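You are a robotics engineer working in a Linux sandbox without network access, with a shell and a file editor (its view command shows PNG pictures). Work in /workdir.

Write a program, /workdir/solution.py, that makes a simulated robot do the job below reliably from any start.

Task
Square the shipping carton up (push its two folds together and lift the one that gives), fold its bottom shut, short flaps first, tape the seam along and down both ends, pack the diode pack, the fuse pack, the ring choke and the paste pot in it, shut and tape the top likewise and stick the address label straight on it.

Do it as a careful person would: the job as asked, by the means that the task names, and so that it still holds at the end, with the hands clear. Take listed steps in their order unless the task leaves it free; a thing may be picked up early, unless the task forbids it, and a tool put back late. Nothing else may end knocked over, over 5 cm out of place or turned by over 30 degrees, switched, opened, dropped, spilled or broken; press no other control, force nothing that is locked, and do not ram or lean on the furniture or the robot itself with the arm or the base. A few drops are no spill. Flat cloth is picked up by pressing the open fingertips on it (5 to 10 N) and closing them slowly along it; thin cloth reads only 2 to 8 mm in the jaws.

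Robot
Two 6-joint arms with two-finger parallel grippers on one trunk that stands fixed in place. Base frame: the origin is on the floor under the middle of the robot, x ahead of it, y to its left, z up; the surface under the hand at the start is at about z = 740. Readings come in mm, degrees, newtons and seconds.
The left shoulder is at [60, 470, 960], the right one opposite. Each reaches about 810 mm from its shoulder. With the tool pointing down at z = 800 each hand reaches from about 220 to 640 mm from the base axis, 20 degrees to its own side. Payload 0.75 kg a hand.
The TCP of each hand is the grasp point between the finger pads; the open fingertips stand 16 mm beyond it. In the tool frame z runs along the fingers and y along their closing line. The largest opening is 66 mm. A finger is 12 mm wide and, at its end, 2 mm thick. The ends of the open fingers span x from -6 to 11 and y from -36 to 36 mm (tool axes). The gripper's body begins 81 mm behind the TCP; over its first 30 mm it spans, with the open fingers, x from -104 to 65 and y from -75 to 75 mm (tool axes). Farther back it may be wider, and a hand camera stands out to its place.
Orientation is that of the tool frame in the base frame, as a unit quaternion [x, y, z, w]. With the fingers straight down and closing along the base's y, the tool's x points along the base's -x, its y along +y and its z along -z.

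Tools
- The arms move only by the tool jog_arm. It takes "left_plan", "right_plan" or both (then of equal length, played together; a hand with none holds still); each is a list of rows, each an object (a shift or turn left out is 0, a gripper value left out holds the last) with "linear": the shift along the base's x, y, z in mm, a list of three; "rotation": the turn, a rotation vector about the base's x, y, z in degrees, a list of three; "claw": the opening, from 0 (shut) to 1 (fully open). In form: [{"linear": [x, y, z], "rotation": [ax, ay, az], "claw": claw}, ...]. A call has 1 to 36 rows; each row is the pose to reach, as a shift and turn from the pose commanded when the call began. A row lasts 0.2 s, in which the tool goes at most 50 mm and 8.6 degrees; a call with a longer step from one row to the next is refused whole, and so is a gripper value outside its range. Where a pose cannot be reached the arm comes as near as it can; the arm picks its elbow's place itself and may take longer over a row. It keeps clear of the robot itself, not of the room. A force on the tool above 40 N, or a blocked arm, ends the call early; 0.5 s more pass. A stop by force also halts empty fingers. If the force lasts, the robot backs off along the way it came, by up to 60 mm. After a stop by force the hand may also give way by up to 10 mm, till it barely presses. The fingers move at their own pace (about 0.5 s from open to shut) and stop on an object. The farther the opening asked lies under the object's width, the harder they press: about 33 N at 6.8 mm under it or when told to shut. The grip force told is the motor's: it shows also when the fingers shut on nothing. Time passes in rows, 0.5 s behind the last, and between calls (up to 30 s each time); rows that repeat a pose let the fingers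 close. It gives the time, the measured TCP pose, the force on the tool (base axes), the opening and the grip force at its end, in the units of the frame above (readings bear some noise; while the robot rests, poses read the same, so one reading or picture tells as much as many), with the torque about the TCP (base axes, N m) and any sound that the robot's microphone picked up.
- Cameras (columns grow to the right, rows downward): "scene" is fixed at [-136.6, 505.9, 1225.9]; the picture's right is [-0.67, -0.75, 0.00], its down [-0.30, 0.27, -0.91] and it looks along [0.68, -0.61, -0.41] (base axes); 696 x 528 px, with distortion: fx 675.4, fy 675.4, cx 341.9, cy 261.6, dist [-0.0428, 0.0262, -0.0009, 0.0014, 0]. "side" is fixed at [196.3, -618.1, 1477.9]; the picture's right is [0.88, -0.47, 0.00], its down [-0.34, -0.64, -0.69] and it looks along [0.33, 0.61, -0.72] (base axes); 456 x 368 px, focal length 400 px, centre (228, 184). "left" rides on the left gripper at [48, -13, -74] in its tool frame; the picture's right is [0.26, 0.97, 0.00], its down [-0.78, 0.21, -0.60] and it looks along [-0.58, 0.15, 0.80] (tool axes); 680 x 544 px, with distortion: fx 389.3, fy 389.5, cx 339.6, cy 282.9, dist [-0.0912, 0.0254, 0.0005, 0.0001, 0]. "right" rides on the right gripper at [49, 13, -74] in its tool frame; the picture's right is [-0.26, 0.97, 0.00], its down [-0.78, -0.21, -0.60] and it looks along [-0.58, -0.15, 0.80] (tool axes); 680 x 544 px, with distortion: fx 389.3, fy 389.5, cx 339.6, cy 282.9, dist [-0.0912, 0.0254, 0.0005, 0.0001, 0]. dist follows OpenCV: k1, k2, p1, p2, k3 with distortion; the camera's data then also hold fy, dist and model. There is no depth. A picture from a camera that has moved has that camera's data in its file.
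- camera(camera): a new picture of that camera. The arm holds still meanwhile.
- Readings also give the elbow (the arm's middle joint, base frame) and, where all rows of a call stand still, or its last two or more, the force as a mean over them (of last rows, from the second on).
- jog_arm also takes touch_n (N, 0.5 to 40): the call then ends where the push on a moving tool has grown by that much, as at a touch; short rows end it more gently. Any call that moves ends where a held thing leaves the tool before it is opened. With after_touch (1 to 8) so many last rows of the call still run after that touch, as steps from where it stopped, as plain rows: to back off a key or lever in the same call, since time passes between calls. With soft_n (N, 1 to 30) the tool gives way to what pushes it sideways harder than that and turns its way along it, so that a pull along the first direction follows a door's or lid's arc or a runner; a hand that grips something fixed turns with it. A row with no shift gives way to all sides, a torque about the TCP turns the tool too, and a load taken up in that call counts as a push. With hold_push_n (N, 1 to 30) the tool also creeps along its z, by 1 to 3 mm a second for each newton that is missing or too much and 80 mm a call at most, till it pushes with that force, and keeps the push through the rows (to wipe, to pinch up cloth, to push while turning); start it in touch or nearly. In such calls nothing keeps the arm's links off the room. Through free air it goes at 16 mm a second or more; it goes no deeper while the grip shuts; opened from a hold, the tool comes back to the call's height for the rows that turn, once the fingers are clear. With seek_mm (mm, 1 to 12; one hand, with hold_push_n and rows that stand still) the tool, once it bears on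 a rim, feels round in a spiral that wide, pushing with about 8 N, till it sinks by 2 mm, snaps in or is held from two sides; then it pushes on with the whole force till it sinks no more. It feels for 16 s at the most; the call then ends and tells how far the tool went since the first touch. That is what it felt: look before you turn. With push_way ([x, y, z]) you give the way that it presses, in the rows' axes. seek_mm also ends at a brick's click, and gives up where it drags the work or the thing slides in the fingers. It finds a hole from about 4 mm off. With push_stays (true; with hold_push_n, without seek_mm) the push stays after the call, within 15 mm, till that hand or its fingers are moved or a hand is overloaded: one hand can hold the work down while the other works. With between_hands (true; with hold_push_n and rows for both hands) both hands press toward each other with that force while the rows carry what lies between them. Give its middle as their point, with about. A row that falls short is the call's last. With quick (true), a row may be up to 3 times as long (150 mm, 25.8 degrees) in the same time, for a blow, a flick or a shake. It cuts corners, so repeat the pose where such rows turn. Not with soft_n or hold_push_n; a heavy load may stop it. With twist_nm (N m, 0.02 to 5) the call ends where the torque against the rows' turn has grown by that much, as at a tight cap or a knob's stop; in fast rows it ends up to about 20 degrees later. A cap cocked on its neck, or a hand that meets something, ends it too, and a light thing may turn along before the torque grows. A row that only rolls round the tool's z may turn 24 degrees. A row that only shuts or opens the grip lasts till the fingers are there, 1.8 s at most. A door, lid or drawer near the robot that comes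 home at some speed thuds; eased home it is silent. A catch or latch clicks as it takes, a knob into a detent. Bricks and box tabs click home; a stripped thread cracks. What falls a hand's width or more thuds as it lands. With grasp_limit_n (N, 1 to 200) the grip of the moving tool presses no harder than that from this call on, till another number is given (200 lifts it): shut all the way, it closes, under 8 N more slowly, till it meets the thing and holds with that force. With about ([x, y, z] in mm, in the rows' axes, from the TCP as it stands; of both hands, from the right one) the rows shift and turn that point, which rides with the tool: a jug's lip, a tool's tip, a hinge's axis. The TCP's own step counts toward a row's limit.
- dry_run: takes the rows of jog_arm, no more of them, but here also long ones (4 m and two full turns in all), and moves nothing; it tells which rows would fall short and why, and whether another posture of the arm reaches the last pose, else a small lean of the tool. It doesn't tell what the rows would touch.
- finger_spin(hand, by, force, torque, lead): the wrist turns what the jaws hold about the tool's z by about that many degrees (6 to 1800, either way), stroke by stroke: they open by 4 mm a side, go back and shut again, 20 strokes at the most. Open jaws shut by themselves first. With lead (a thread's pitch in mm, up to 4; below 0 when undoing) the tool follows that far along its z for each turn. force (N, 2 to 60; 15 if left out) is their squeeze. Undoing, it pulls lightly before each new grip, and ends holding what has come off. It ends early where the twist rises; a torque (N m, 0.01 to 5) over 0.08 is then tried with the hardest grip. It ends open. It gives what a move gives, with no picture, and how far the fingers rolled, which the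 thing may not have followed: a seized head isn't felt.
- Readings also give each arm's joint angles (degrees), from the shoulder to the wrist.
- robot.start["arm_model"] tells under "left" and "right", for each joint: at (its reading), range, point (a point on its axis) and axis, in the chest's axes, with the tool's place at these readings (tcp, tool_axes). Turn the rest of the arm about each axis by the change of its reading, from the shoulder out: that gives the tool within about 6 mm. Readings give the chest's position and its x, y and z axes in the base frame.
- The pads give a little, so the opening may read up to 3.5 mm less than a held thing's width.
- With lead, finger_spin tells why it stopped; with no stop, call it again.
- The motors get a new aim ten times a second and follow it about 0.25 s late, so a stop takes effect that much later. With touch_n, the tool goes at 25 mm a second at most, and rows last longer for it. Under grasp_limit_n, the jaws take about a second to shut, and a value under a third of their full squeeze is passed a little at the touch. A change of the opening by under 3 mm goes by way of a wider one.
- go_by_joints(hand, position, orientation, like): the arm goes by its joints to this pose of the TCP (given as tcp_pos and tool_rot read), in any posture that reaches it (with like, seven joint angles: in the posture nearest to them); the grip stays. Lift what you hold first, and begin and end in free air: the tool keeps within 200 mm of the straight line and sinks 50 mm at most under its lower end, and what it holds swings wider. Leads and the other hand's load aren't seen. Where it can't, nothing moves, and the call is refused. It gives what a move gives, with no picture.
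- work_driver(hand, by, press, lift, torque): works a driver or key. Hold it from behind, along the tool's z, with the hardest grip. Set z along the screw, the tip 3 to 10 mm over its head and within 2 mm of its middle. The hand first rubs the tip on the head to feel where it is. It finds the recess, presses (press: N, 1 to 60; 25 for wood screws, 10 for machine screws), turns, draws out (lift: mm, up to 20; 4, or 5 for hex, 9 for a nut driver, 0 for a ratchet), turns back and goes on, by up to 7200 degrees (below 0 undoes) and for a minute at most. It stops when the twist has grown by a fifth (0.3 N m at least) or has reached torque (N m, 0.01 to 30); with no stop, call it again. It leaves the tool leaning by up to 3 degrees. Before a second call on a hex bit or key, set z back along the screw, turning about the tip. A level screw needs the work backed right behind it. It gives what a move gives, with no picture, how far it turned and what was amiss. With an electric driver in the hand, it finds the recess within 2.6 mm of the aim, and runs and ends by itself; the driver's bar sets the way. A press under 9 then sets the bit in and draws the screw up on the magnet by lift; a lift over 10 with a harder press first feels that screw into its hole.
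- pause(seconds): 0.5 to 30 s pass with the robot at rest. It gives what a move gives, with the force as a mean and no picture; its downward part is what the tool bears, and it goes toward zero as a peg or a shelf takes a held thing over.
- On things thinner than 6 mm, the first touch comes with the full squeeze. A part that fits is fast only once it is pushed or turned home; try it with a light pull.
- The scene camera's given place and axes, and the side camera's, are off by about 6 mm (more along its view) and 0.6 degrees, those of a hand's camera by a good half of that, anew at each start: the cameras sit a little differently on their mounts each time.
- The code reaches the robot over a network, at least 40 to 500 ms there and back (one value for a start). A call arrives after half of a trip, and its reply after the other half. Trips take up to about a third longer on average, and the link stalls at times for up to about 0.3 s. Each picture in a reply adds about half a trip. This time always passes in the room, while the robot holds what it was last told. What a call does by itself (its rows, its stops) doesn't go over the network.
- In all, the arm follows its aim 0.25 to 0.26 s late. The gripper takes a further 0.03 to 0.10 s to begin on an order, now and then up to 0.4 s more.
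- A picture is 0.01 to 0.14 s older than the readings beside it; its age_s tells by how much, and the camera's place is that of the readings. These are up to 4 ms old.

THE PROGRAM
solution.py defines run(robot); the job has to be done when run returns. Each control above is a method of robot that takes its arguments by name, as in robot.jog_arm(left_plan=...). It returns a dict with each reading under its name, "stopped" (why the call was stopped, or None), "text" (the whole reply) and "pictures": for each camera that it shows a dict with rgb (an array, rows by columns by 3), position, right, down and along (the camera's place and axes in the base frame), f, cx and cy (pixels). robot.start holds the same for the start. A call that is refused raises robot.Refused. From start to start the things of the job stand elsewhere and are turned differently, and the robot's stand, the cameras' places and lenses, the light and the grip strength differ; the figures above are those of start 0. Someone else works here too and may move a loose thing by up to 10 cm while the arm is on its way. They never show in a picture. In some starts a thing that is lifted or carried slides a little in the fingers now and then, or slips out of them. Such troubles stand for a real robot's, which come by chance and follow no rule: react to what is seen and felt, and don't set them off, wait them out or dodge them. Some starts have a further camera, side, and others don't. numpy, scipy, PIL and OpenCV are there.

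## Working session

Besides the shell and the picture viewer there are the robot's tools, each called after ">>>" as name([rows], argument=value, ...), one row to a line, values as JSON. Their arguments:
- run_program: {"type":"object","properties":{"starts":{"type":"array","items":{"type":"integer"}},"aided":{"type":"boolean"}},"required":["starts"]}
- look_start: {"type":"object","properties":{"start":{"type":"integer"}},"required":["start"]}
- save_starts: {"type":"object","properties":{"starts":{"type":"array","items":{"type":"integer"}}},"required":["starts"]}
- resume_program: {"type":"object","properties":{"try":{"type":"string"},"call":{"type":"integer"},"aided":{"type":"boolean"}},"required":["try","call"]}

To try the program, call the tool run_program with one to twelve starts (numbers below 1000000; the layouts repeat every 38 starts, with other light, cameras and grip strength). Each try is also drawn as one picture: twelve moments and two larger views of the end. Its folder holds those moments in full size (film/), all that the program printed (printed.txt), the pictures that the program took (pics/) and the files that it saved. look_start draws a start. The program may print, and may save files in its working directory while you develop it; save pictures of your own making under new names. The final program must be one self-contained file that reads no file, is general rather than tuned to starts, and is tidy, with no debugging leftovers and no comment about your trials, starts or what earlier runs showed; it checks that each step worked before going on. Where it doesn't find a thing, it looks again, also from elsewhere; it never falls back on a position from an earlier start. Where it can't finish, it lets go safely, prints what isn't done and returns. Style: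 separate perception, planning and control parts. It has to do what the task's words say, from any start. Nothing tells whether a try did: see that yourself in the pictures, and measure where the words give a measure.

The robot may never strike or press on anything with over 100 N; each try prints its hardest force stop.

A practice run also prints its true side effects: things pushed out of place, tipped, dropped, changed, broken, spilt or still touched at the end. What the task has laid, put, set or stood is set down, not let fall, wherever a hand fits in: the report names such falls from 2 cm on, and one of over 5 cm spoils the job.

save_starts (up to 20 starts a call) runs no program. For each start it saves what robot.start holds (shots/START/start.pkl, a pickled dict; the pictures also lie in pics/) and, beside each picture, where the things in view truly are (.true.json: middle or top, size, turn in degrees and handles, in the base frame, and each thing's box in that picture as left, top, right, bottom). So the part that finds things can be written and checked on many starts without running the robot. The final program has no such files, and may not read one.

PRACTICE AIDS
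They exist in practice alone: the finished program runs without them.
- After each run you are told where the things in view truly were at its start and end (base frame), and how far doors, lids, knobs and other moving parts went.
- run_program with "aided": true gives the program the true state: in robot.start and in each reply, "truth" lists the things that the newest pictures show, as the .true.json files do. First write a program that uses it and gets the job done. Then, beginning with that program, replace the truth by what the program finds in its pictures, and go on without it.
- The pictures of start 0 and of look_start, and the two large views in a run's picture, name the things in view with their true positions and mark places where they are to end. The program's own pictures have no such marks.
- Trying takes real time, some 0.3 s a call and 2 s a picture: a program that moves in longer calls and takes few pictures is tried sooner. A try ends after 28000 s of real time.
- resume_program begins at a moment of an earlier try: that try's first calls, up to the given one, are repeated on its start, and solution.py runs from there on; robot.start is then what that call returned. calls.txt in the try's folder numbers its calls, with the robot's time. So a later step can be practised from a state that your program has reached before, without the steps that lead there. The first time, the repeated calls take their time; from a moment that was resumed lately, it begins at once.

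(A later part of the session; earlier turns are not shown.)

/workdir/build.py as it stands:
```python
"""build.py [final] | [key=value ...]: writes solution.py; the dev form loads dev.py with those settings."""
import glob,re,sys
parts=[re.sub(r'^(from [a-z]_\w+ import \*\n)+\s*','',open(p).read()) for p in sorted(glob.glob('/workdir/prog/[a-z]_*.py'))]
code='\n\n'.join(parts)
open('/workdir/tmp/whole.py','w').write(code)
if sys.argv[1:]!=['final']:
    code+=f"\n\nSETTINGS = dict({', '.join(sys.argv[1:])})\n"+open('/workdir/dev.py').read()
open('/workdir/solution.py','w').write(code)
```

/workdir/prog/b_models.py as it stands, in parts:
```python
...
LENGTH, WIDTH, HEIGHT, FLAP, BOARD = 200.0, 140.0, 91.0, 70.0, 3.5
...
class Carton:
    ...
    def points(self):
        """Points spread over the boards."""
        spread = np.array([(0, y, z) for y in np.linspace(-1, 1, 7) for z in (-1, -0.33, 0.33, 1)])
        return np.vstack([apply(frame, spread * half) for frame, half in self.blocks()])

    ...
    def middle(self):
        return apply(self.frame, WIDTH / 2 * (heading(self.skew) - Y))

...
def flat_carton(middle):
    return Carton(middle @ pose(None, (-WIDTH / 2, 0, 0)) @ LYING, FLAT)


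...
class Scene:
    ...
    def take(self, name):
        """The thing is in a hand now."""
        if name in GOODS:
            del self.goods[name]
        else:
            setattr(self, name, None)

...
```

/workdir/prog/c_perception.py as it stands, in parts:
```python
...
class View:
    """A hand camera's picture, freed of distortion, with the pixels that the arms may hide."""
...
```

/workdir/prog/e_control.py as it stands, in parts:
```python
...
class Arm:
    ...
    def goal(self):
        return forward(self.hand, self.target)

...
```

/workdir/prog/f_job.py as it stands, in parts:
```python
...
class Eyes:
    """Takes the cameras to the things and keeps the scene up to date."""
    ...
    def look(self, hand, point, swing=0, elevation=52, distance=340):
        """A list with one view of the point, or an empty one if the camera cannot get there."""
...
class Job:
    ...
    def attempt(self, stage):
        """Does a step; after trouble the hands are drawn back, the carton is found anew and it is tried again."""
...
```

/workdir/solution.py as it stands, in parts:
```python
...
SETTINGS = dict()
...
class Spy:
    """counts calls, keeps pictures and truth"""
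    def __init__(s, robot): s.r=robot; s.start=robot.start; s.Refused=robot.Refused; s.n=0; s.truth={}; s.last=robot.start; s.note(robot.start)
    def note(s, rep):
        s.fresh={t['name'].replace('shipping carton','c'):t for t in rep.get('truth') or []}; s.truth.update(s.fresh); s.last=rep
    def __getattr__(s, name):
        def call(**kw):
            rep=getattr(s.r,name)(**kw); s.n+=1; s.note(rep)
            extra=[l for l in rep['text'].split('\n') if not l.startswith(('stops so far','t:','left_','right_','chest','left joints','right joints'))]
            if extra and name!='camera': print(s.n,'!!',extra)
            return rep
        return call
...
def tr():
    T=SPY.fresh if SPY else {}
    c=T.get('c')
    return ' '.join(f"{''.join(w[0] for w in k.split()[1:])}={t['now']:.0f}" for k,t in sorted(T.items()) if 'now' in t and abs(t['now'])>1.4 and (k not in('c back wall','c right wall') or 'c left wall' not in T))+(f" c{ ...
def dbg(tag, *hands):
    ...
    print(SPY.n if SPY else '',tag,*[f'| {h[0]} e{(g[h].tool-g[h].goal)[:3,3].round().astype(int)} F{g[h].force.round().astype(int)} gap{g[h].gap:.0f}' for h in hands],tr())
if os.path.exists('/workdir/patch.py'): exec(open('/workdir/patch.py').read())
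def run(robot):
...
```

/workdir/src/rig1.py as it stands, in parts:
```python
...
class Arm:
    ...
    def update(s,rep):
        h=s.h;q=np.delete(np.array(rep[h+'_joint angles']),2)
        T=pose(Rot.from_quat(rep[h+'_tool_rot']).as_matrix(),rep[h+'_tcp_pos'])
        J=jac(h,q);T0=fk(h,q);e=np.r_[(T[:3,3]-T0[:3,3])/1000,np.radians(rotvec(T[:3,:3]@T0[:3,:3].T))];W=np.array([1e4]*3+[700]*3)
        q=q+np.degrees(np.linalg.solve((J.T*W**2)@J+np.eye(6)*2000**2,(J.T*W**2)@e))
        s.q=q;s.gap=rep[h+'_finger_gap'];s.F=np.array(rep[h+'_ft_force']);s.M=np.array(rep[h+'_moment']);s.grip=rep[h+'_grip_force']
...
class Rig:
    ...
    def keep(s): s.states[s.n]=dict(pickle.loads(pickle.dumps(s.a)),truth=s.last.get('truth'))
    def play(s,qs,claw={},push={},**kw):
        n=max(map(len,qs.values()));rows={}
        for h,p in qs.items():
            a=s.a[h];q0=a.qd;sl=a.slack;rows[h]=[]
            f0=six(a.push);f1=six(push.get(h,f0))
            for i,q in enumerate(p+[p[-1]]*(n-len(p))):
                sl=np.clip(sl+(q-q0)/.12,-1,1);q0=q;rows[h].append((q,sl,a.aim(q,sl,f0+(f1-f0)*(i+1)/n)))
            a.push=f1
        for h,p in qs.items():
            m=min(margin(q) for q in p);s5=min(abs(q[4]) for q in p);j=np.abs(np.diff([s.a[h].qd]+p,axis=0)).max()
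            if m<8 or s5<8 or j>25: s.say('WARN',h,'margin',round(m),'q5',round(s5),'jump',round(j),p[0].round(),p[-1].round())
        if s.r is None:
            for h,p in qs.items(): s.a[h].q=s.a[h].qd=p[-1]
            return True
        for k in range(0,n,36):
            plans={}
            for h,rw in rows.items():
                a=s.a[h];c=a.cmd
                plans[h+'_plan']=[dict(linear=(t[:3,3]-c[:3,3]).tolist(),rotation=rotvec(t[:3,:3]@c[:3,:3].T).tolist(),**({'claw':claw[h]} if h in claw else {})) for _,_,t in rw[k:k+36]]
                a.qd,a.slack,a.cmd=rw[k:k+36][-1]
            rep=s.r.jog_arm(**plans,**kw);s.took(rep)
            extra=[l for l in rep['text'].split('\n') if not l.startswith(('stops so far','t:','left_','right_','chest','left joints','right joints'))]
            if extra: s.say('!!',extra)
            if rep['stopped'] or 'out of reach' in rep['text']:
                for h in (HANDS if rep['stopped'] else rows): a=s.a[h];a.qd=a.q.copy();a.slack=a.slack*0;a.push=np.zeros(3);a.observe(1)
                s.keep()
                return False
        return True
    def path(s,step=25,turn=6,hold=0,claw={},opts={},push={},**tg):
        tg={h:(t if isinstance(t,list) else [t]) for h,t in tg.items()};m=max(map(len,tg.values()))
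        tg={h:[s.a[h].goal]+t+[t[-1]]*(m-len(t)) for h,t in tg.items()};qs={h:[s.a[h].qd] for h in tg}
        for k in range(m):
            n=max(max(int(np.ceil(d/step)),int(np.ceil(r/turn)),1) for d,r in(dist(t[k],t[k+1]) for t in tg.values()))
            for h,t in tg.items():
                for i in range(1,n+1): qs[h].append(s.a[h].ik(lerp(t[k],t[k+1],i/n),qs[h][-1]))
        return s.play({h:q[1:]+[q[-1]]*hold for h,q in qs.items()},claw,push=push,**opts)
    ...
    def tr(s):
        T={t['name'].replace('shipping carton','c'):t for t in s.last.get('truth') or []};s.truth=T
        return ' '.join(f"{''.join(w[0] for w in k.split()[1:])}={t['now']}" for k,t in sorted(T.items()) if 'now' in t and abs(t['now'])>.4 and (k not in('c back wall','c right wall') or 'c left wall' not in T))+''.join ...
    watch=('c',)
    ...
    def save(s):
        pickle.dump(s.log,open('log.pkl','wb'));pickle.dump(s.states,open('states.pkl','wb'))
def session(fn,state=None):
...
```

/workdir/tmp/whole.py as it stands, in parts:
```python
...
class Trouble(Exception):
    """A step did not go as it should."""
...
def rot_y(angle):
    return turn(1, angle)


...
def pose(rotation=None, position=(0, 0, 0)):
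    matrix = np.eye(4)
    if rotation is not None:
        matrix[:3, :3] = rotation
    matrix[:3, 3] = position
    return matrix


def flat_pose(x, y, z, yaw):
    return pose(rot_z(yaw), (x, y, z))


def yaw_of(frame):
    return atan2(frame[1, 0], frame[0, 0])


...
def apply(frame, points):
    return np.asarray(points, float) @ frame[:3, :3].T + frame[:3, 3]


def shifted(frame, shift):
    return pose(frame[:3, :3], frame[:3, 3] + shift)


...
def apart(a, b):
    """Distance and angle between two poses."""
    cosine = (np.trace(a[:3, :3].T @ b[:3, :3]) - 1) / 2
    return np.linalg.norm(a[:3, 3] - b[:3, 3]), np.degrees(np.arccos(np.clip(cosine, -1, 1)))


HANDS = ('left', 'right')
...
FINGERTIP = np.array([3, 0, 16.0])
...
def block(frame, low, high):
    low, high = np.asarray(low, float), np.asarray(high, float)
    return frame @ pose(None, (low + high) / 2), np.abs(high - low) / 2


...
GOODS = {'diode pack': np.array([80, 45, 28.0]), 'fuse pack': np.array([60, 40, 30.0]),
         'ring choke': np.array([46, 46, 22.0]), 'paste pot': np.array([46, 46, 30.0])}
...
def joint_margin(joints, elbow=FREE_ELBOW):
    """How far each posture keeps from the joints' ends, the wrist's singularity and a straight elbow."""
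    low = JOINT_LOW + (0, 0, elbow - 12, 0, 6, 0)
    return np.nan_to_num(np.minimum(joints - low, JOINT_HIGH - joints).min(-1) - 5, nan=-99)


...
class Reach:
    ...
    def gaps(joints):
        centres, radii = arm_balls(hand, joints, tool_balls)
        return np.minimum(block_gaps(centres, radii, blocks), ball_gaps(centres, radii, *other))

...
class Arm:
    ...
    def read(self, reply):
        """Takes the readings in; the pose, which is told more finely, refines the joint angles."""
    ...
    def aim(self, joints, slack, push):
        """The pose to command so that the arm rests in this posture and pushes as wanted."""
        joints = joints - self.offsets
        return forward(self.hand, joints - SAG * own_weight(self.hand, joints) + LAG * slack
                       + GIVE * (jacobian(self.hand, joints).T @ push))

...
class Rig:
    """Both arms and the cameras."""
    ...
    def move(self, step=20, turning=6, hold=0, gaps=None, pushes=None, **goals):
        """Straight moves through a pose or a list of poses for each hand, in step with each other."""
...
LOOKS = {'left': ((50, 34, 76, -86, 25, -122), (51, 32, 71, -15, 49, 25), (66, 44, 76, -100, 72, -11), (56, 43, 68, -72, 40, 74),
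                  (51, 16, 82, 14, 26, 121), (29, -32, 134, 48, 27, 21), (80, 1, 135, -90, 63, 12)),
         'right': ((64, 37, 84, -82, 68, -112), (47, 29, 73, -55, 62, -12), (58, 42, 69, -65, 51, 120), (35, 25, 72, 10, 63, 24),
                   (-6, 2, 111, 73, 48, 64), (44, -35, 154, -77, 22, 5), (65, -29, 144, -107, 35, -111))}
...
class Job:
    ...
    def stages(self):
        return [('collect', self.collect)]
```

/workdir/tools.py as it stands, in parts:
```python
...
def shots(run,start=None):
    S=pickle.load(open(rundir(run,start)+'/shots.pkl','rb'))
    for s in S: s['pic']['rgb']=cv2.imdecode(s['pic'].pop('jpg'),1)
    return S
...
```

```bash
cd /workdir; cat > tmp/mklay.py <<'E'
import sys,pickle,glob,os;sys.path.insert(0,'/workdir')
from tools import *
L=pickle.load(open('/workdir/tmp/layouts.pkl','rb'))
for n in L:
    if 'shipping carton' in L[n]: L[n]['c']=L[n]['shipping carton']
KEEP=('c','red tape gun','goods tray','label feeder','address label','carton leaflet','diode pack','fuse pack','ring choke','paste pot')
for d in sorted(glob.glob('/workdir/runs/*_start*')):
    if int(os.path.basename(d)[:3])<50 or not os.path.exists(d+'/shots.pkl'): continue
    n=int(d.split('start')[1])%38
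    if 'red tape gun' in L[n]: continue
    for s in pickle.load(open(d+'/shots.pkl','rb')):
        if s['stage']<2: L[n].update({k:v for k,v in s['truth'].items() if k in KEEP})
L[0].setdefault('red tape gun',dict(centre=[466,-466,769],yaw=15))
pickle.dump(L,open('/workdir/tmp/layouts.pkl','wb'))
for n in L: print(n,[(k[:4],*np.array(L[n][k]['centre'][:2],int).tolist(),int(L[n][k]['yaw'])) for k in KEEP[:4]+KEEP[5:7] if k in L[n]])
E
python tmp/mklay.py
cat > fake.py <<'E'
"""Offline stand-in for the robot: the arms simply go where they are told."""
import sys,pickle,time,traceback,os
os.system('cd /workdir; cp solution.py tmp/keep.py; python build.py final; cp tmp/keep.py solution.py') if __name__=='__main__' and 'nobuild' not in os.environ else 0
G={};exec(compile(open('/workdir/tmp/whole.py').read(),'/workdir/tmp/whole.py','exec'),G);globals().update({k:v for k,v in G.items() if k!='__name__'})
np.set_printoptions(precision=1,suppress=True,linewidth=200)
LAY=pickle.load(open('/workdir/tmp/layouts.pkl','rb'))
class Fake:
    class Refused(Exception): pass
    def __init__(s,n): s.start=pickle.load(open(f'/workdir/shots/{n}/start.pkl','rb'))
COUNT=dict(calls=0,rows=0,pics=0);VERBOSE='v' in os.environ
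def play(self,rows,gaps=None,pushes=None):
    n=max(map(len,rows.values()));COUNT['calls']+=(n+35)//36;COUNT['rows']+=n
    for h,w in rows.items():
        a=self[h];w=np.array(w);m=joint_margin(w).min()
        if m<-3: print('   margin',h,round(m),w[joint_margin(w).argmin()].round(),[f.name for f in traceback.extract_stack()[-5:-2]])
        tools=[a.aim(q,0,np.zeros(6)) for q in np.vstack([a.target,w])]
        d=np.max([apart(p,q) for p,q in zip(tools,tools[1:])],axis=0)
        if d[0]>48 or d[1]>8.3: print('   step',h,d,[f.name for f in traceback.extract_stack()[-5:-2]])
        a.target=w[-1];a.readings=w[-1]-a.offsets
        if gaps and h in gaps: a.opening=gaps[h];a.gap=gaps[h] or 40
    self.heard+='rip'
def picture(self,c): COUNT['pics']+=1
def feel_down(self,*hands): self.move(**{h:shifted(self[h].goal,-6*Z) for h in hands})
Rig.play=play;Rig.picture=picture;Rig.wait=lambda s,t:None;Rig.feel_down=feel_down
def truth(n):
    T=LAY[n];F={}
    def fr(k,z,dy=0): return flat_pose(*T[k]['centre'][:2],z,T[k]['yaw']+dy)
    F['flat carton']=fr('c',740)@pose(None,(70,0,0))
    F['label']=fr('address label',815,90) if 'address label' in T else fr('label feeder',815,90)@pose(None,(-26,0,0)) if 'label feeder' in T else flat_pose(344,214,815,0)
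    have=[k for k in GOODS if k in T]
    off={'diode pack':(-42,38),'fuse pack':(55,38),'ring choke':(-45,-38),'paste pot':(50,-38)}
    F['tray']=fr('goods tray',740) if 'goods tray' in T else fr(have[0],740)@pose(None,(*(-np.array(off[have[0]])),0)) if have else flat_pose(560,200,740,-83)
    for k in GOODS: F[k]=fr(k,745) if k in T else F['tray']@pose(None,(*off[k],5))
    if 'red tape gun' in T: F['gun']=fr('red tape gun',769)@pose(None,(142.6,-47.5,0))
    else: F['gun']=flat_pose(480,min(flat_carton(F['flat carton']).points()[:,1].min()-95,-440),769,8)@pose(None,(142.6,-47.5,0))
    F['card']=[block(flat_pose(*(np.array(T['carton leaflet']['centre'][:2])-(96,0) if 'carton leaflet' in T else (680,-110)),740,0)@pose(rot_y(30)),(0,-225,-20),(40,225,305))]
    F['edge']=flat_pose({3:278,9:222,15:230,16:284,27:228,34:272}.get(n,260),-200,740,0)
    return F
def make(n):
    F=truth(n);job=Job(Fake(n))
    def cal(): job.scene.card=F['card']
    job.calibrate=cal
    def find(self,name,near,hands,reach=130,swing=180,rise=0,distance=340,wanted=2,views=()):
        views=[];first=job.scene.carton is None
        for (side,far),hand in zip(VIEWPOINTS,itertools.cycle(hands)):
            views+=self.look(hand,apply(near,LOOKS[name].centre),side,66,distance*far)
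            if len(views)>=wanted: return (F[name] if first else near),views
        raise Trouble('cannot look at '+name)
    Eyes.find=find
    G['locate']=lambda views,name,near,*a:(F[name] if job.scene.carton is None else near,1)
    G['locate_carton']=lambda views,c,*a:(c,1 if views else -1)
    G['find_edge']=lambda *a:F['edge'];G['giving_way']=lambda v,m:m;G['share_of']=lambda *a:1
    for k in dir(Eyes):
        if k.startswith('confirm'): setattr(Eyes,k,lambda *a,**k:COUNT.update(pics=COUNT['pics']+1))
    return job
def where(c): return f'({c.middle[0]:.0f},{c.middle[1]:.0f},{yaw_of(c.frame):.0f})' if c is not None else ''
if __name__=='__main__':
    for k in ('drag','draw','carry'):
        def w(self,goal,f=getattr(Job,k),k=k):
            LOG.append(k+where(goal));return f(self,goal)
        setattr(Job,k,w)
    for n in map(int,sys.argv[1:]):
        job=make(n);t0=time.process_time();LOG=[]
        for k in COUNT: COUNT[k]=0
        for k,(name,stage) in enumerate(job.stages()):
            t=time.process_time()
            try: stage()
            except Exception as e:
                print(n,'FAIL',k,name,LOG,traceback.format_exc(limit=-3) if not isinstance(e,Trouble) or VERBOSE else (e,[f.name for f in traceback.extract_tb(e.__traceback__)[1:]]));pickle.dump(G['vars'](job.scene) if 0 else 0,open('/dev/null','wb'));break
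            LOG.append(f'[{k}:{time.process_time()-t:.0f}s]')
        else: print(n,'ok',' '.join(LOG),COUNT,f'{time.process_time()-t0:.0f}s')
E
v=1 python fake.py 0
```

```text
0 [('c', 476, -103, -80), ('red ', 466, -466, 15), ('good', 560, 200, -83), ('labe', 370, 213, -93), ('diod', 593, 246, -83)]
1 [('c', 465, -10, -76), ('good', 565, 260, -83), ('labe', 357, 206, -91), ('diod', 597, 307, -83)]
2 [('c', 407, -47, -84), ('labe', 366, 182, -99), ('diod', 514, 213, 87)]
3 [('c', 477, -161, -126), ('red ', 472, -522, -15), ('good', 647, 192, 179), ('labe', 383, 153, -108), ('cart', 764, -207, -87), ('diod', 688, 153, 179)]
4 [('c', 447, -115, -86), ('good', 520, 165, -90), ('labe', 348, 170, -84), ('diod', 558, 207, -90)]
5 [('c', 502, -166, -112), ('labe', 418, 90, -84), ('diod', 646, 193, -86)]
6 [('c', 537, -134, -103), ('labe', 379, 95, -79), ('diod', 612, 157, -95)]
7 [('c', 467, -67, -88), ('good', 605, 257, 100), ('labe', 369, 219, -92), ('diod', 575, 209, 100)]
8 [('c', 478, -12, -83), ('good', 566, 296, -81), ('labe', 382, 238, -88), ('diod', 597, 344, -81)]
9 [('c', 477, -53, -90), ('red ', 527, -470, 0), ('good', 572, 210, -2), ('labe', 378, 259, -92), ('cart', 726, -111, -92), ('diod', 532, 250, -2)]
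10 [('c', 518, -53, -160), ('good', 570, 215, -90), ('labe', 386, 240, -76), ('diod', 608, 257, -90)]
11 [('c', 450, -51, -82), ('diod', 609, 203, 98)]
12 [('c', 466, -124, -104), ('labe', 363, 133, -88), ('diod', 608, 157, -90)]
13 [('c', 528, -190, -93), ('labe', 375, 84, -72), ('diod', 629, 85, 165)]
14 [('c', 471, -92, -98), ('good', 564, 198, -90), ('labe', 376, 207, -83), ('diod', 602, 240, -90)]
15 [('c', 412, -207, -96), ('red ', 449, -523, 9), ('good', 580, 103, -160), ('labe', 356, -9, -107), ('cart', 730, -260, -90), ('diod', 632, 81, -160)]
16 [('c', 497, -196, -110), ('red ', 489, -580, 0), ('good', 602, 118, 15), ('labe', 390, 50, -90), ('cart', 780, -260, -90), ('diod', 552, 144, 15)]
17 [('c', 501, -147, -95), ('good', 570, 165, -90), ('labe', 400, 110, -95), ('diod', 608, 207, -90)]
18 [('c', 465, -71, -81), ('labe', 368, 156, -90), ('diod', 621, 198, 100)]
19 [('c', 492, -42, -90), ('labe', 379, 155, -82), ('diod', 608, 257, -90)]
20 [('c', 455, -115, -90), ('diod', 646, 143, 161)]
21 [('c', 458, -82, -81), ('good', 589, 156, 180), ('labe', 383, 195, -76), ('diod', 631, 118, 180)]
22 [('c', 459, -131, -106), ('labe', 373, 98, -101), ('diod', 608, 157, -90)]
23 [('c', 488, -82, -78), ('labe', 423, 133, -95), ('diod', 605, 228, -2)]
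24 [('c', 459, -164, -104), ('labe', 383, 59, -67), ('diod', 628, 91, 175)]
25 [('c', 455, -60, -87), ('labe', 374, 149, -93), ('diod', 538, 130, 94)]
26 [('c', 451, -78, -68), ('good', 581, 251, 178), ('labe', 388, 236, -102), ('diod', 622, 212, 178)]
27 [('c', 388, -102, -59), ('red ', 452, -496, 19), ('good', 585, 190, -86), ('labe', 353, 149, -76), ('cart', 707, -153, -89), ('diod', 620, 235, -86)]
28 [('c', 430, -131, -82), ('labe', 399, 98, -96), ('diod', 564, 170, 82)]
29 [('c', 477, -68, -77), ('good', 570, 165, -90), ('labe', 383, 140, -115), ('diod', 608, 207, -90)]
30 [('c', 393, -150, -76), ('labe', 364, 121, -114), ('diod', 541, 217, -8)]
31 [('c', 397, -101, -93), ('labe', 340, 200, -90), ('diod', 513, 246, 2)]
32 [('c', 432, -132, -101), ('good', 570, 115, -90), ('labe', 386, 126, -89), ('diod', 608, 157, -90)]
33 [('c', 458, -36, -75), ('labe', 384, 207, -65), ('diod', 608, 257, -90)]
34 [('c', 498, -49, -99), ('red ', 496, -417, -16), ('good', 620, 253, -170), ('labe', 386, 221, -61), ('cart', 774, -115, -91), ('diod', 668, 223, -170)]
35 [('c', 383, -111, -97), ('diod', 640, 234, -96)]
36 [('c', 405, -115, -90), ('labe', 340, 150, -90), ('diod', 558, 207, -90)]
37 [('c', 405, -115, -90), ('good', 520, 165, -90), ('labe', 340, 150, -90), ('diod', 558, 207, -90)]
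0 FAIL 9 packing the diode pack ['[0:0s]', '[1:0s]', 'drag(476,-126,-90)', '[2:11s]', '[3:2s]', 'carry(476,-56,-90)', '[4:5s]', '[5:1s]', 'draw(408,-158,0)', '[6:2s]', '[7:1s]', 'carry(408,-122,0)', 'carry(408,-122,180)', '[8:4s]'] Traceback (most recent call last):
  File "/workdir/fake.py", line 67, in <module>
    try: stage()
         ~~~~~^^
  File "/workdir/tmp/whole.py", line 2451, in pack
    self.bring(functools.partial(packing_scores, names=list(scene.goods)), grid((400, 460, 520), (-220, -280, -340), (0, -45, -90)))
    ~~~~~~~~~~^^^^^^^^^^^^^^^^^^^^^^^^^^^^^^^^^^^^^^^^^^^^^^^^^^^^^^^^^^^^^^^^^^^^^^^^^^^^^^^^^^^^^^^^^^^^^^^^^^^^^^^^^^^^^^^^^^^^^^
  File "/workdir/tmp/whole.py", line 2048, in bring
    raise Trouble('there is no room for the carton')
Trouble: there is no room for the carton
```

```bash
cd /workdir; cat > dev.py <<'E'
import sys, pickle, glob, time, traceback, os
np.set_printoptions(precision=1, suppress=True, linewidth=200)
class Spy:
    """counts calls, keeps pictures and truth"""
    def __init__(s, robot): s.r=robot; s.start=robot.start; s.Refused=robot.Refused; s.n=0; s.truth={}; s.last=robot.start; s.note(robot.start)
    def note(s, rep):
        s.fresh={t['name'].replace('shipping carton','c'):t for t in rep.get('truth') or []}; s.truth.update(s.fresh); s.last=rep
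    def __getattr__(s, name):
        def call(**kw):
            rep=getattr(s.r,name)(**kw); s.n+=1; s.note(rep)
            extra=[l for l in rep['text'].split('\n') if not l.startswith(('stops so far','t:','left_','right_','chest','left joints','right joints'))]
            if extra and name!='camera' and extra!=['heard: rip']: print(s.n,'!!',extra)
            return rep
        return call
SHOTS=[]; SPY=None; STAGE=['']; TRACE=open('trace.txt','w',buffering=1) if 'runs' in os.getcwd() else None
def callers(): return '>'.join(f.name for f in traceback.extract_stack() if f.name not in('run','attempt','<module>','callers','picture','play','call','<listcomp>') and 'solution' in f.filename)
_init=View.__init__
def init(self,hand,picture,readings,frame,arms):
    _init(self,hand,picture,readings,frame,arms)
    p=dict(picture); p['jpg']=cv2.imencode('.png',p.pop('rgb'))[1]
    SHOTS.append(dict(n=SPY.n,stage=STAGE[0],cam=hand,pic=p,frame=frame,arms=arms,readings=readings,truth=dict(SPY.truth),fresh=list(SPY.fresh),tag=callers(),scene=pickle.dumps(plain(JOB.scene)),tint=JOB.rig[hand].tint))
View.__init__=init
_play=Rig.play
def play(self,rows,gaps=None,pushes=None):
    try: _play(self,rows,gaps,pushes)
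    finally:
        if TRACE: print(SPY.n,f"t{SPY.last.get('t',0):.0f}",callers(),state(*rows),tr(),file=TRACE)
Rig.play=play
def plain(x):
    if isinstance(x,(Arm,Rig,Scene,Job,Carton,Eyes)): return ('@',type(x).__name__,{k:plain(v) for k,v in vars(x).items() if k!='robot' and not(k in('scene','rig') and isinstance(x,(Rig,Eyes)))})
    if isinstance(x,dict): return {k:plain(v) for k,v in x.items()}
    if isinstance(x,tuple) and x and isinstance(x[0],Carton): return [plain(v) for v in x]
    return x
def rich(x):
    if isinstance(x,tuple) and len(x)==3 and isinstance(x[0],str) and x[0]=='@':
        o=object.__new__(globals()[x[1]]); vars(o).update({k:rich(v) for k,v in x[2].items()}); return o
    if isinstance(x,dict): return {k:rich(v) for k,v in x.items()}
    if isinstance(x,list): return [rich(v) for v in x]
    return x
def tr():
    T=SPY.fresh if SPY else {}
    c=T.get('c')
    return ' '.join(f"{''.join(w[0] for w in k.split()[1:])}={t['now']:.0f}" for k,t in sorted(T.items()) if 'now' in t and abs(t['now'])>1.4 and (k not in('c back wall','c right wall') or 'c left wall' not in T))+(f" c{np.array(c['centre'],int)}y{c['yaw']:.0f}t{c['tilt']}" if c else '')
def state(*hands):
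    g=JOB.rig
    return ' '.join(f'|{h[0]} {apply(g[h].tool,FINGERTIP).round().astype(int)} e{(g[h].tool-g[h].goal)[:3,3].round().astype(int)} F{g[h].force.round().astype(int)} g{g[h].gap:.0f}' for h in hands).replace('[ ','[').replace('  ',' ')
def dbg(tag, *hands): print(SPY.n if SPY else '',tag,state(*hands),tr())
def mine():
    c=JOB.scene.carton
    return '' if c is None else f"mine{apply(c.frame,(0,-WIDTH/2-1.75,0)).round().astype(int)}y{yaw_of(c.frame):.0f} sk{c.skew:.0f} up{np.array(c.up,int)}"
_see=Eyes.see_carton
def see(self,*a,**k):
    was=mine(); v=_see(self,*a,**k); print(SPY.n,'  see',was,'->',mine(),'| true',tr()); return v
Eyes.see_carton=see
for _k in ('drag','draw','carry'):
    def _w(self,goal,*a,_f=getattr(Job,_k),_k=_k,**k):
        print(SPY.n,'  '+_k,goal.middle[:2].round(),round(yaw_of(goal.frame))); return _f(self,goal,*a,**k)
    setattr(Job,_k,_w)
if os.path.exists('/workdir/patch.py'): exec(open('/workdir/patch.py').read())
def run(robot):
    global SPY, JOB
    sys.stdout=open('out.txt','w',buffering=1); SPY=Spy(robot); JOB=job=Job(SPY); first=0; states={}; t0=time.time()
    if 'resume' in SETTINGS:
        r,first=SETTINGS['resume']; n=os.getcwd().split('start')[-1]; states=pickle.load(open(f'/workdir/runs/{r:03d}_start{n}/states.pkl','rb'))
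        SPY.n,was,SPY.truth=states[first]; was=rich(was); vars(job.scene).update(vars(was.scene))
        for h in HANDS: vars(job.rig[h]).update(vars(was.rig[h]))
        vars(job.eyes).update(vars(was.eyes)); vars(job).update({k:v for k,v in vars(was).items() if k not in('rig','scene','eyes')}); job.rig.rng=was.rig.rng; job.rig.take(robot.start)
    try:
        for k,(name,stage) in list(enumerate(job.stages()))[first:SETTINGS.get('until',99)]:
            states[k]=pickle.loads(pickle.dumps((SPY.n,plain(job),SPY.truth))); STAGE[0]=k; print(f"== {k} {name} call {SPY.n} t{SPY.last.get('t',0):.0f} real {time.time()-t0:.0f}")
            job.attempt(stage) if not SETTINGS.get('once') else stage()
            states[k+1]=pickle.loads(pickle.dumps((SPY.n,plain(job),SPY.truth)))
            pickle.dump(states,open('states.pkl','wb'))
    except Exception as e: print(SPY.n,'FAILED',(repr(e),[f.name for f in traceback.extract_tb(e.__traceback__)[1:]]) if isinstance(e,Trouble) else traceback.format_exc(limit=-4))
    print(f"== end call {SPY.n} t{SPY.last.get('t',0):.0f} real {time.time()-t0:.0f} cpu {time.process_time():.0f}")
    pickle.dump(states,open('states.pkl','wb')); pickle.dump(SHOTS,open('shots.pkl','wb'))
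E
ls patch.py; ls runs | tail -12; df -h /workdir | tail -1; python build.py until=6; cat > o.sh <<'E'
#!/bin/bash
# o.sh [run] : prints out.txt of all starts of the (last) run
r=${1:-$(ls /workdir/runs | grep -E '^[0-9]{3}_' | tail -1 | cut -c1-3)}
for d in /workdir/runs/$(printf %03d $((10#$r)))_start${2:-*}; do echo "##### $(basename $d)"; cut -c1-${W:-230} $d/out.txt; done
E
chmod +x o.sh
```

```text
044_start0
045_start0
046_start0
047_start0
048_start0
049_start0
050_start15
050_start16
050_start27
050_start3
050_start34
050_start9
/dev/vda        252G  2.4G   79G   3% /ls: cannot access 'patch.py': No such file or directory
```

>>> run_program(starts=[0,9,27], aided=true)

```text
start 0: the program ran to its end; ended at 309 s after 118 calls; force stops 0; side effects: none; picture: runs/051_start0/film.png
truly, at the start (base frame, mm): shipping carton middle [476.0, -103.0, 742.0], turned -80.0 degrees; diode pack middle [593.0, 246.0, 759.0], turned -83.0 degrees; shipping carton inside top [437.0, -110.0, 813.0], turned -80.0 degrees; fuse pack middle [604.0, 150.0, 760.0], turned -83.0 degrees; ring choke middle [517.0, 240.0, 756.0], turned -83.0 degrees; paste pot middle [528.0, 146.0, 760.0], turned -83.0 degrees; address label middle [344.0, 214.0, 815.0], turned -93.0 degrees; label feeder middle [370.0, 213.0, 777.0], turned -93.0 degrees; shipping carton left bottom flap middle [395.0, -87.0, 748.0], turned to 0.0 degrees (shut 90.0, open 0.0); shipping carton front bottom flap middle [396.0, -117.0, 742.0], turned to 0.0 degrees (shut 90.0, open 0.0); shipping carton left wall middle [471.0, -74.0, 748.0], turned to 2.0 degrees (shut 90.0, open 0.0); shipping carton back bottom flap middle [419.0, -255.0, 751.0], turned to 0.0 degrees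 (shut 90.0, open 0.0); goods tray middle [560.0, 200.0, 746.0], turned -83.0 degrees; shipping carton left top flap middle [548.0, -61.0, 748.0], turned to 0.0 degrees (shut 90.0, open 0.0); shipping carton right bottom flap middle [428.0, -284.0, 744.0], turned to -0.0 degrees (shut 90.0, open 0.0); shipping carton back wall middle [499.0, -241.0, 751.0], turned to 178.0 degrees (shut 90.0, open 0.0)
truly, at the end (base frame, mm): shipping carton middle [475.0, -62.0, 742.0], turned -87.0 degrees; diode pack middle [593.0, 246.0, 759.0], turned -83.0 degrees; shipping carton inside top [435.0, -64.0, 814.0], turned -87.0 degrees; fuse pack middle [604.0, 150.0, 760.0], turned -83.0 degrees; ring choke middle [517.0, 240.0, 756.0], turned -83.0 degrees; paste pot middle [528.0, 146.0, 760.0], turned -83.0 degrees; address label middle [344.0, 214.0, 815.0], turned -93.0 degrees; shipping carton left bottom flap middle [392.0, 38.0, 814.0], turned to 0.3 degrees (shut 90.0, open 0.0); shipping carton front bottom flap middle [394.0, -66.0, 742.0], turned to -0.1 degrees (shut 90.0, open 0.0); shipping carton back bottom flap middle [394.0, -62.0, 885.0], turned to 0.0 degrees (shut 90.0, open 0.0); shipping carton right wall middle [480.0, -161.0, 814.0], turned to 91.8 degrees (shut 90.0, open 0.0); shipping carton left wall middle [469.0, 42.0, 814.0], turned to 91.8 degrees (shut 90.0, open 0.0); shipping carton right bottom flap middle [403.0, -165.0, 814.0], turned to -0.0 degrees (shut 90.0, open 0.0); shipping carton back wall middle [475.0, -57.0, 885.0], turned to 88.2 degrees (shut 90.0, open 0.0); shipping carton right top flap middle [558.0, -157.0, 813.0], turned to -0.0 degrees (shut 90.0, open 0.0); red tape gun middle [466.0, -466.0, 769.0], turned 15.0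 degrees
truly, parts that move: shipping carton left bottom flap turns from 90 (shut) to 0 (open) degrees: 0 at the start, 0 to 0.3 on the way, 0.3 at the end; shipping carton front bottom flap turns from 90 (shut) to 0 (open) degrees: 0 at the start, -0.1 to 0.1 on the way, -0.1 at the end; shipping carton left wall turns from 90 (shut) to 0 (open) degrees: 2 at the start, 2 to 91.8 on the way, 91.8 at the end; shipping carton back bottom flap turns from 90 (shut) to 0 (open) degrees: 0 at the start, 0 to 0 on the way, 0 at the end; shipping carton left top flap turns from 90 (shut) to 0 (open) degrees: 0 at the start, 0 to 0 on the way, 0 at the end; shipping carton right bottom flap turns from 90 (shut) to 0 (open) degrees: -0 at the start, -0 to -0 on the way, -0 at the end; shipping carton back wall turns from 90 (shut) to 0 (open) degrees: 178 at the start, 45 to 178 on the way, 88.2 at the end; shipping carton back top flap turns from 90 (shut) to 0 (open) degrees: 0 at the start, 0 to 0 on the way, 0 at the end

start 9: the program ran to its end; ended at 332 s after 136 calls; force stops 0; side effects: none; picture: runs/051_start9/film.png
truly, at the start (base frame, mm): shipping carton middle [477.0, -53.0, 742.0], turned -90.0 degrees; diode pack middle [532.0, 250.0, 759.0], turned -2.0 degrees; shipping carton inside top [437.0, -53.0, 813.0], turned -90.0 degrees; fuse pack middle [629.0, 246.0, 760.0], turned -2.0 degrees; ring choke middle [525.0, 174.0, 756.0], turned -2.0 degrees; paste pot middle [620.0, 170.0, 760.0], turned -2.0 degrees; address label middle [352.0, 260.0, 815.0], turned -92.0 degrees; label feeder middle [378.0, 259.0, 777.0], turned -92.0 degrees; shipping carton back bottom flap middle [396.0, -193.0, 751.0], turned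 to 0.0 degrees (shut 90.0, open 0.0); shipping carton front bottom flap middle [395.0, -53.0, 742.0], turned to 0.0 degrees (shut 90.0, open 0.0); shipping carton left bottom flap middle [399.0, -23.0, 748.0], turned to 0.0 degrees (shut 90.0, open 0.0); shipping carton right bottom flap middle [400.0, -223.0, 744.0], turned to -0.0 degrees (shut 90.0, open 0.0); goods tray middle [572.0, 210.0, 746.0], turned -2.0 degrees; shipping carton back wall middle [477.0, -193.0, 751.0], turned to 178.0 degrees (shut 90.0, open 0.0); shipping carton left wall middle [477.0, -23.0, 748.0], turned to 2.0 degrees (shut 90.0, open 0.0); shipping carton right wall middle [478.0, -223.0, 744.0], turned to 2.0 degrees (shut 90.0, open 0.0)
truly, at the end (base frame, mm): shipping carton middle [405.0, -52.0, 856.0], turned -81.0 degrees; diode pack middle [532.0, 250.0, 759.0], turned -2.0 degrees; shipping carton inside top [476.0, -40.0, 896.0], turned -81.0 degrees; fuse pack middle [629.0, 246.0, 760.0], turned -2.0 degrees; ring choke middle [525.0, 174.0, 756.0], turned -2.0 degrees; paste pot middle [620.0, 170.0, 760.0], turned -2.0 degrees; address label middle [352.0, 260.0, 815.0], turned -92.0 degrees; shipping carton front bottom flap middle [404.0, -52.0, 938.0], turned to -1.5 degrees (shut 90.0, open 0.0); shipping carton left bottom flap middle [464.0, 24.0, 910.0], turned to 70.2 degrees (shut 90.0, open 0.0); shipping carton right bottom flap middle [489.0, -110.0, 907.0], turned to 75.4 degrees (shut 90.0, open 0.0); shipping carton left wall middle [461.0, 57.0, 856.0], turned to 87.3 degrees (shut 90.0, open 0.0); shipping carton back bottom flap middle [549.0, -35.0, 938.0], turned to -1.5 degrees (shut 90.0, open 0.0); shipping carton right wall middle [493.0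, -144.0, 856.0], turned to 87.3 degrees (shut 90.0, open 0.0); shipping carton back wall middle [548.0, -35.0, 856.0], turned to 92.7 degrees (shut 90.0, open 0.0); shipping carton left top flap middle [461.0, 57.0, 779.0], turned to 0.0 degrees (shut 90.0, open 0.0); shipping carton front top flap middle [406.0, -52.0, 775.0], turned to 1.0 degrees (shut 90.0, open 0.0)
truly, parts that move: shipping carton back bottom flap turns from 90 (shut) to 0 (open) degrees: 0 at the start, -3.1 to 0 on the way, -1.5 at the end; shipping carton front bottom flap turns from 90 (shut) to 0 (open) degrees: 0 at the start, -3.4 to 0 on the way, -1.5 at the end; shipping carton left bottom flap turns from 90 (shut) to 0 (open) degrees: 0 at the start, 0 to 118 on the way, 70.2 at the end; shipping carton right bottom flap turns from 90 (shut) to 0 (open) degrees: -0 at the start, -0 to 126.2 on the way, 75.4 at the end; shipping carton back wall turns from 90 (shut) to 0 (open) degrees: 178 at the start, 45 to 178 on the way, 92.7 at the end; shipping carton left wall turns from 90 (shut) to 0 (open) degrees: 2 at the start, 2 to 91.8 on the way, 87.3 at the end; shipping carton right wall turns from 90 (shut) to 0 (open) degrees: 2 at the start, 2 to 135 on the way, 87.3 at the end; shipping carton right top flap turns from 90 (shut) to 0 (open) degrees: -0 at the start, -0 to -0 on the way, -0 at the end

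start 27: the program ran to its end; ended at 555 s after 203 calls; force stops 0; side effects: none; picture: runs/051_start27/film.png
truly, at the start (base frame, mm): shipping carton middle [388.0, -102.0, 742.0], turned -59.0 degrees; diode pack middle [620.0, 235.0, 759.0], turned -86.0 degrees; shipping carton inside top [354.0, -123.0, 813.0], turned -59.0 degrees; fuse pack middle [627.0, 138.0, 760.0], turned -86.0 degrees; ring choke middle [544.0, 233.0, 756.0], turned -86.0 degrees; paste pot middle [551.0, 138.0, 760.0], turned -86.0 degrees; address label middle [328.0, 143.0, 815.0], turned -76.0 degrees; label feeder middle [353.0, 149.0, 777.0], turned -76.0 degrees; shipping carton left bottom flap middle [306.0, -116.0, 748.0], turned to 0.0 degrees (shut 90.0, open 0.0); shipping carton front bottom flap middle [318.0, -144.0, 742.0], turned to 0.0 degrees (shut 90.0, open 0.0); shipping carton left wall middle [373.0, -76.0, 748.0], turned to 2.0 degrees (shut 90.0, open 0.0); shipping carton left top flap middle [439.0, -37.0, 748.0], turned to 0.0 degrees (shut 90.0, open 0.0); shipping carton back bottom flap middle [390.0, -264.0, 751.0], turned to 0.0 degrees (shut 90.0, open 0.0); shipping carton front top flap middle [458.0, -60.0, 742.0], turned to 0.0 degrees (shut 90.0, open 0.0); shipping carton back wall middle [460.0, -222.0, 751.0], turned to 178.0 degrees (shut 90.0, open 0.0); shipping carton right bottom flap middle [409.0, -288.0, 744.0], turned to -0.0 degrees (shut 90.0, open 0.0)
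truly, at the end (base frame, mm): shipping carton middle [412.0, -102.0, 742.0], turned -82.0 degrees; diode pack middle [620.0, 235.0, 759.0], turned -86.0 degrees; shipping carton inside top [372.0, -107.0, 813.0], turned -82.0 degrees; fuse pack middle [627.0, 138.0, 760.0], turned -86.0 degrees; ring choke middle [544.0, 233.0, 756.0], turned -86.0 degrees; paste pot middle [551.0, 138.0, 760.0], turned -86.0 degrees; address label middle [328.0, 143.0, 815.0], turned -76.0 degrees; shipping carton back bottom flap middle [335.0, -141.0, 882.0], turned to 0.7 degrees (shut 90.0, open 0.0)
truly, parts that move: shipping carton left bottom flap turns from 90 (shut) to 0 (open) degrees: 0 at the start, 0 to 0.9 on the way, 0.4 at the end; shipping carton front bottom flap turns from 90 (shut) to 0 (open) degrees: 0 at the start, -0.1 to 0.5 on the way, 0.4 at the end; shipping carton left wall turns from 90 (shut) to 0 (open) degrees: 2 at the start, 2 to 131.6 on the way, 78.5 at the end; shipping carton left top flap turns from 90 (shut) to 0 (open) degrees: 0 at the start, 0 to 0 on the way, 0 at the end; shipping carton back bottom flap turns from 90 (shut) to 0 (open) degrees: 0 at the start, -1 to 0.7 on the way, 0.7 at the end; shipping carton front top flap turns from 90 (shut) to 0 (open) degrees: 0 at the start, 0 to 1.9 on the way, 1.2 at the end; shipping carton back wall turns from 90 (shut) to 0 (open) degrees: 178 at the start, 45 to 178 on the way, 101.5 at the end; shipping carton right bottom flap turns from 90 (shut) to 0 (open) degrees: -0 at the start, -0 to -0 on the way, 0 at the end
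```

```bash
cd /workdir; ./o.sh
```

```text
##### 051_start0
== 0 calibrating the cameras call 0 t0 real 0
== 1 finding the things call 36 t114 real 138
== 2 opening the carton call 52 t0 real 187
52   drag [ 474. -126.] -90
65   see mine[474 -56 739]y-90 sk2 up[0 0 0 0] -> mine[472 -65 739]y-88 sk2 up[0 0 0 0] | true lw=2 c[469 -73 742]y-88t0
89   see mine[472 -65 742]y-88 sk21 up[0 0 0 0] -> mine[467 -60 742]y-87 sk21 up[0 0 0 0] | true lw=21 c[466 -68 742]y-88t0
== 3 squaring the carton call 89 t0 real 274
the carton is not where it was seen
96   see mine[467 -60 742]y-87 sk21 up[0 0 0 0] -> mine[467 -60 742]y-88 sk21 up[0 0 0 0] | true lw=21 c[466 -68 742]y-88t0
the carton is not where it was seen
105   see mine[467 -60 742]y-88 sk21 up[0 0 0 0] -> mine[467 -60 742]y-87 sk21 up[0 0 0 0] | true lw=21 c[466 -68 742]y-88t0
no free way for the left arm
no free way for the left arm
no free way for the left arm
no free way for the left arm
no free way for the left arm
118 FAILED ("Trouble(Trouble('no free way for the left arm'))", ['attempt'])
== end call 118 t309 real 402 cpu 56
##### 051_start27
== 0 calibrating the cameras call 0 t0 real 0
== 1 finding the things call 36 t110 real 137
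== 2 opening the carton call 52 t0 real 191
52   drag [ 388. -210.] -110
67   see mine[ 412 -144  737]y-110 sk2 up[0 0 0 0] -> mine[ 409 -141  737]y-103 sk2 up[0 0 0 0] | true lw=2 c[ 412 -138  742]y-103t0
92   see mine[ 409 -141  741]y-103 sk21 up[0 0 0 0] -> mine[ 407 -141  741]y-102 sk21 up[0 0 0 0] | true lw=21 c[ 410 -139  742]y-102t0
== 3 squaring the carton call 92 t0 real 293
109   see mine[ 407 -141  741]y-102 sk90 up[0 0 0 0] -> mine[ 423 -137  741]y-101 sk92 up[0 0 0 0] | true lw=92 c[ 425 -133  742]y-101t0
== 4 standing the carton up call 109 t0 real 351
109   carry [ 418. -132.] -90
the carton was not found
the carton was not found
the carton was not found
the carton was not found
the carton was not found
203 FAILED ("Trouble(Trouble('the carton was not found'))", ['attempt'])
== end call 203 t0 real 751 cpu 79
##### 051_start9
== 0 calibrating the cameras call 0 t0 real 0
== 1 finding the things call 36 t109 real 133
== 2 opening the carton call 60 t0 real 196
85   see mine[470 -56 744]y-90 sk21 up[0 0 0 0] -> mine[467 -53 744]y-89 sk22 up[0 0 0 0] | true lw=22 c[474 -50 742]y-89t0
== 3 squaring the carton call 85 t0 real 246
99   see mine[467 -53 744]y-89 sk90 up[0 0 0 0] -> mine[474 -45 744]y-87 sk92 up[0 0 0 0] | true lw=92 c[481 -41 742]y-87t0
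== 4 standing the carton up call 99 t0 real 298
99   carry [474. -45.] -87
116   see mine[402 -48 858]y-87 sk90 up[0 0 0 0] -> mine[399 -55 858]y-83 sk90 up[0 0 0 0] | true lw=84 c[403 -44 856]y-82t90
== 5 folding the short bottom flaps call 116 t0 real 346
136   see mine[399 -55 858]y-83 sk90 up[73 73  0  0] -> mine[401 -60 858]y-81 sk90 up[92 69  0  0] | true bbf=-2 fbf=-2 lbf=70 lw=87 rbf=75 c[405 -52 856]y-81t90
== end call 136 t0 real 405 cpu 25
```

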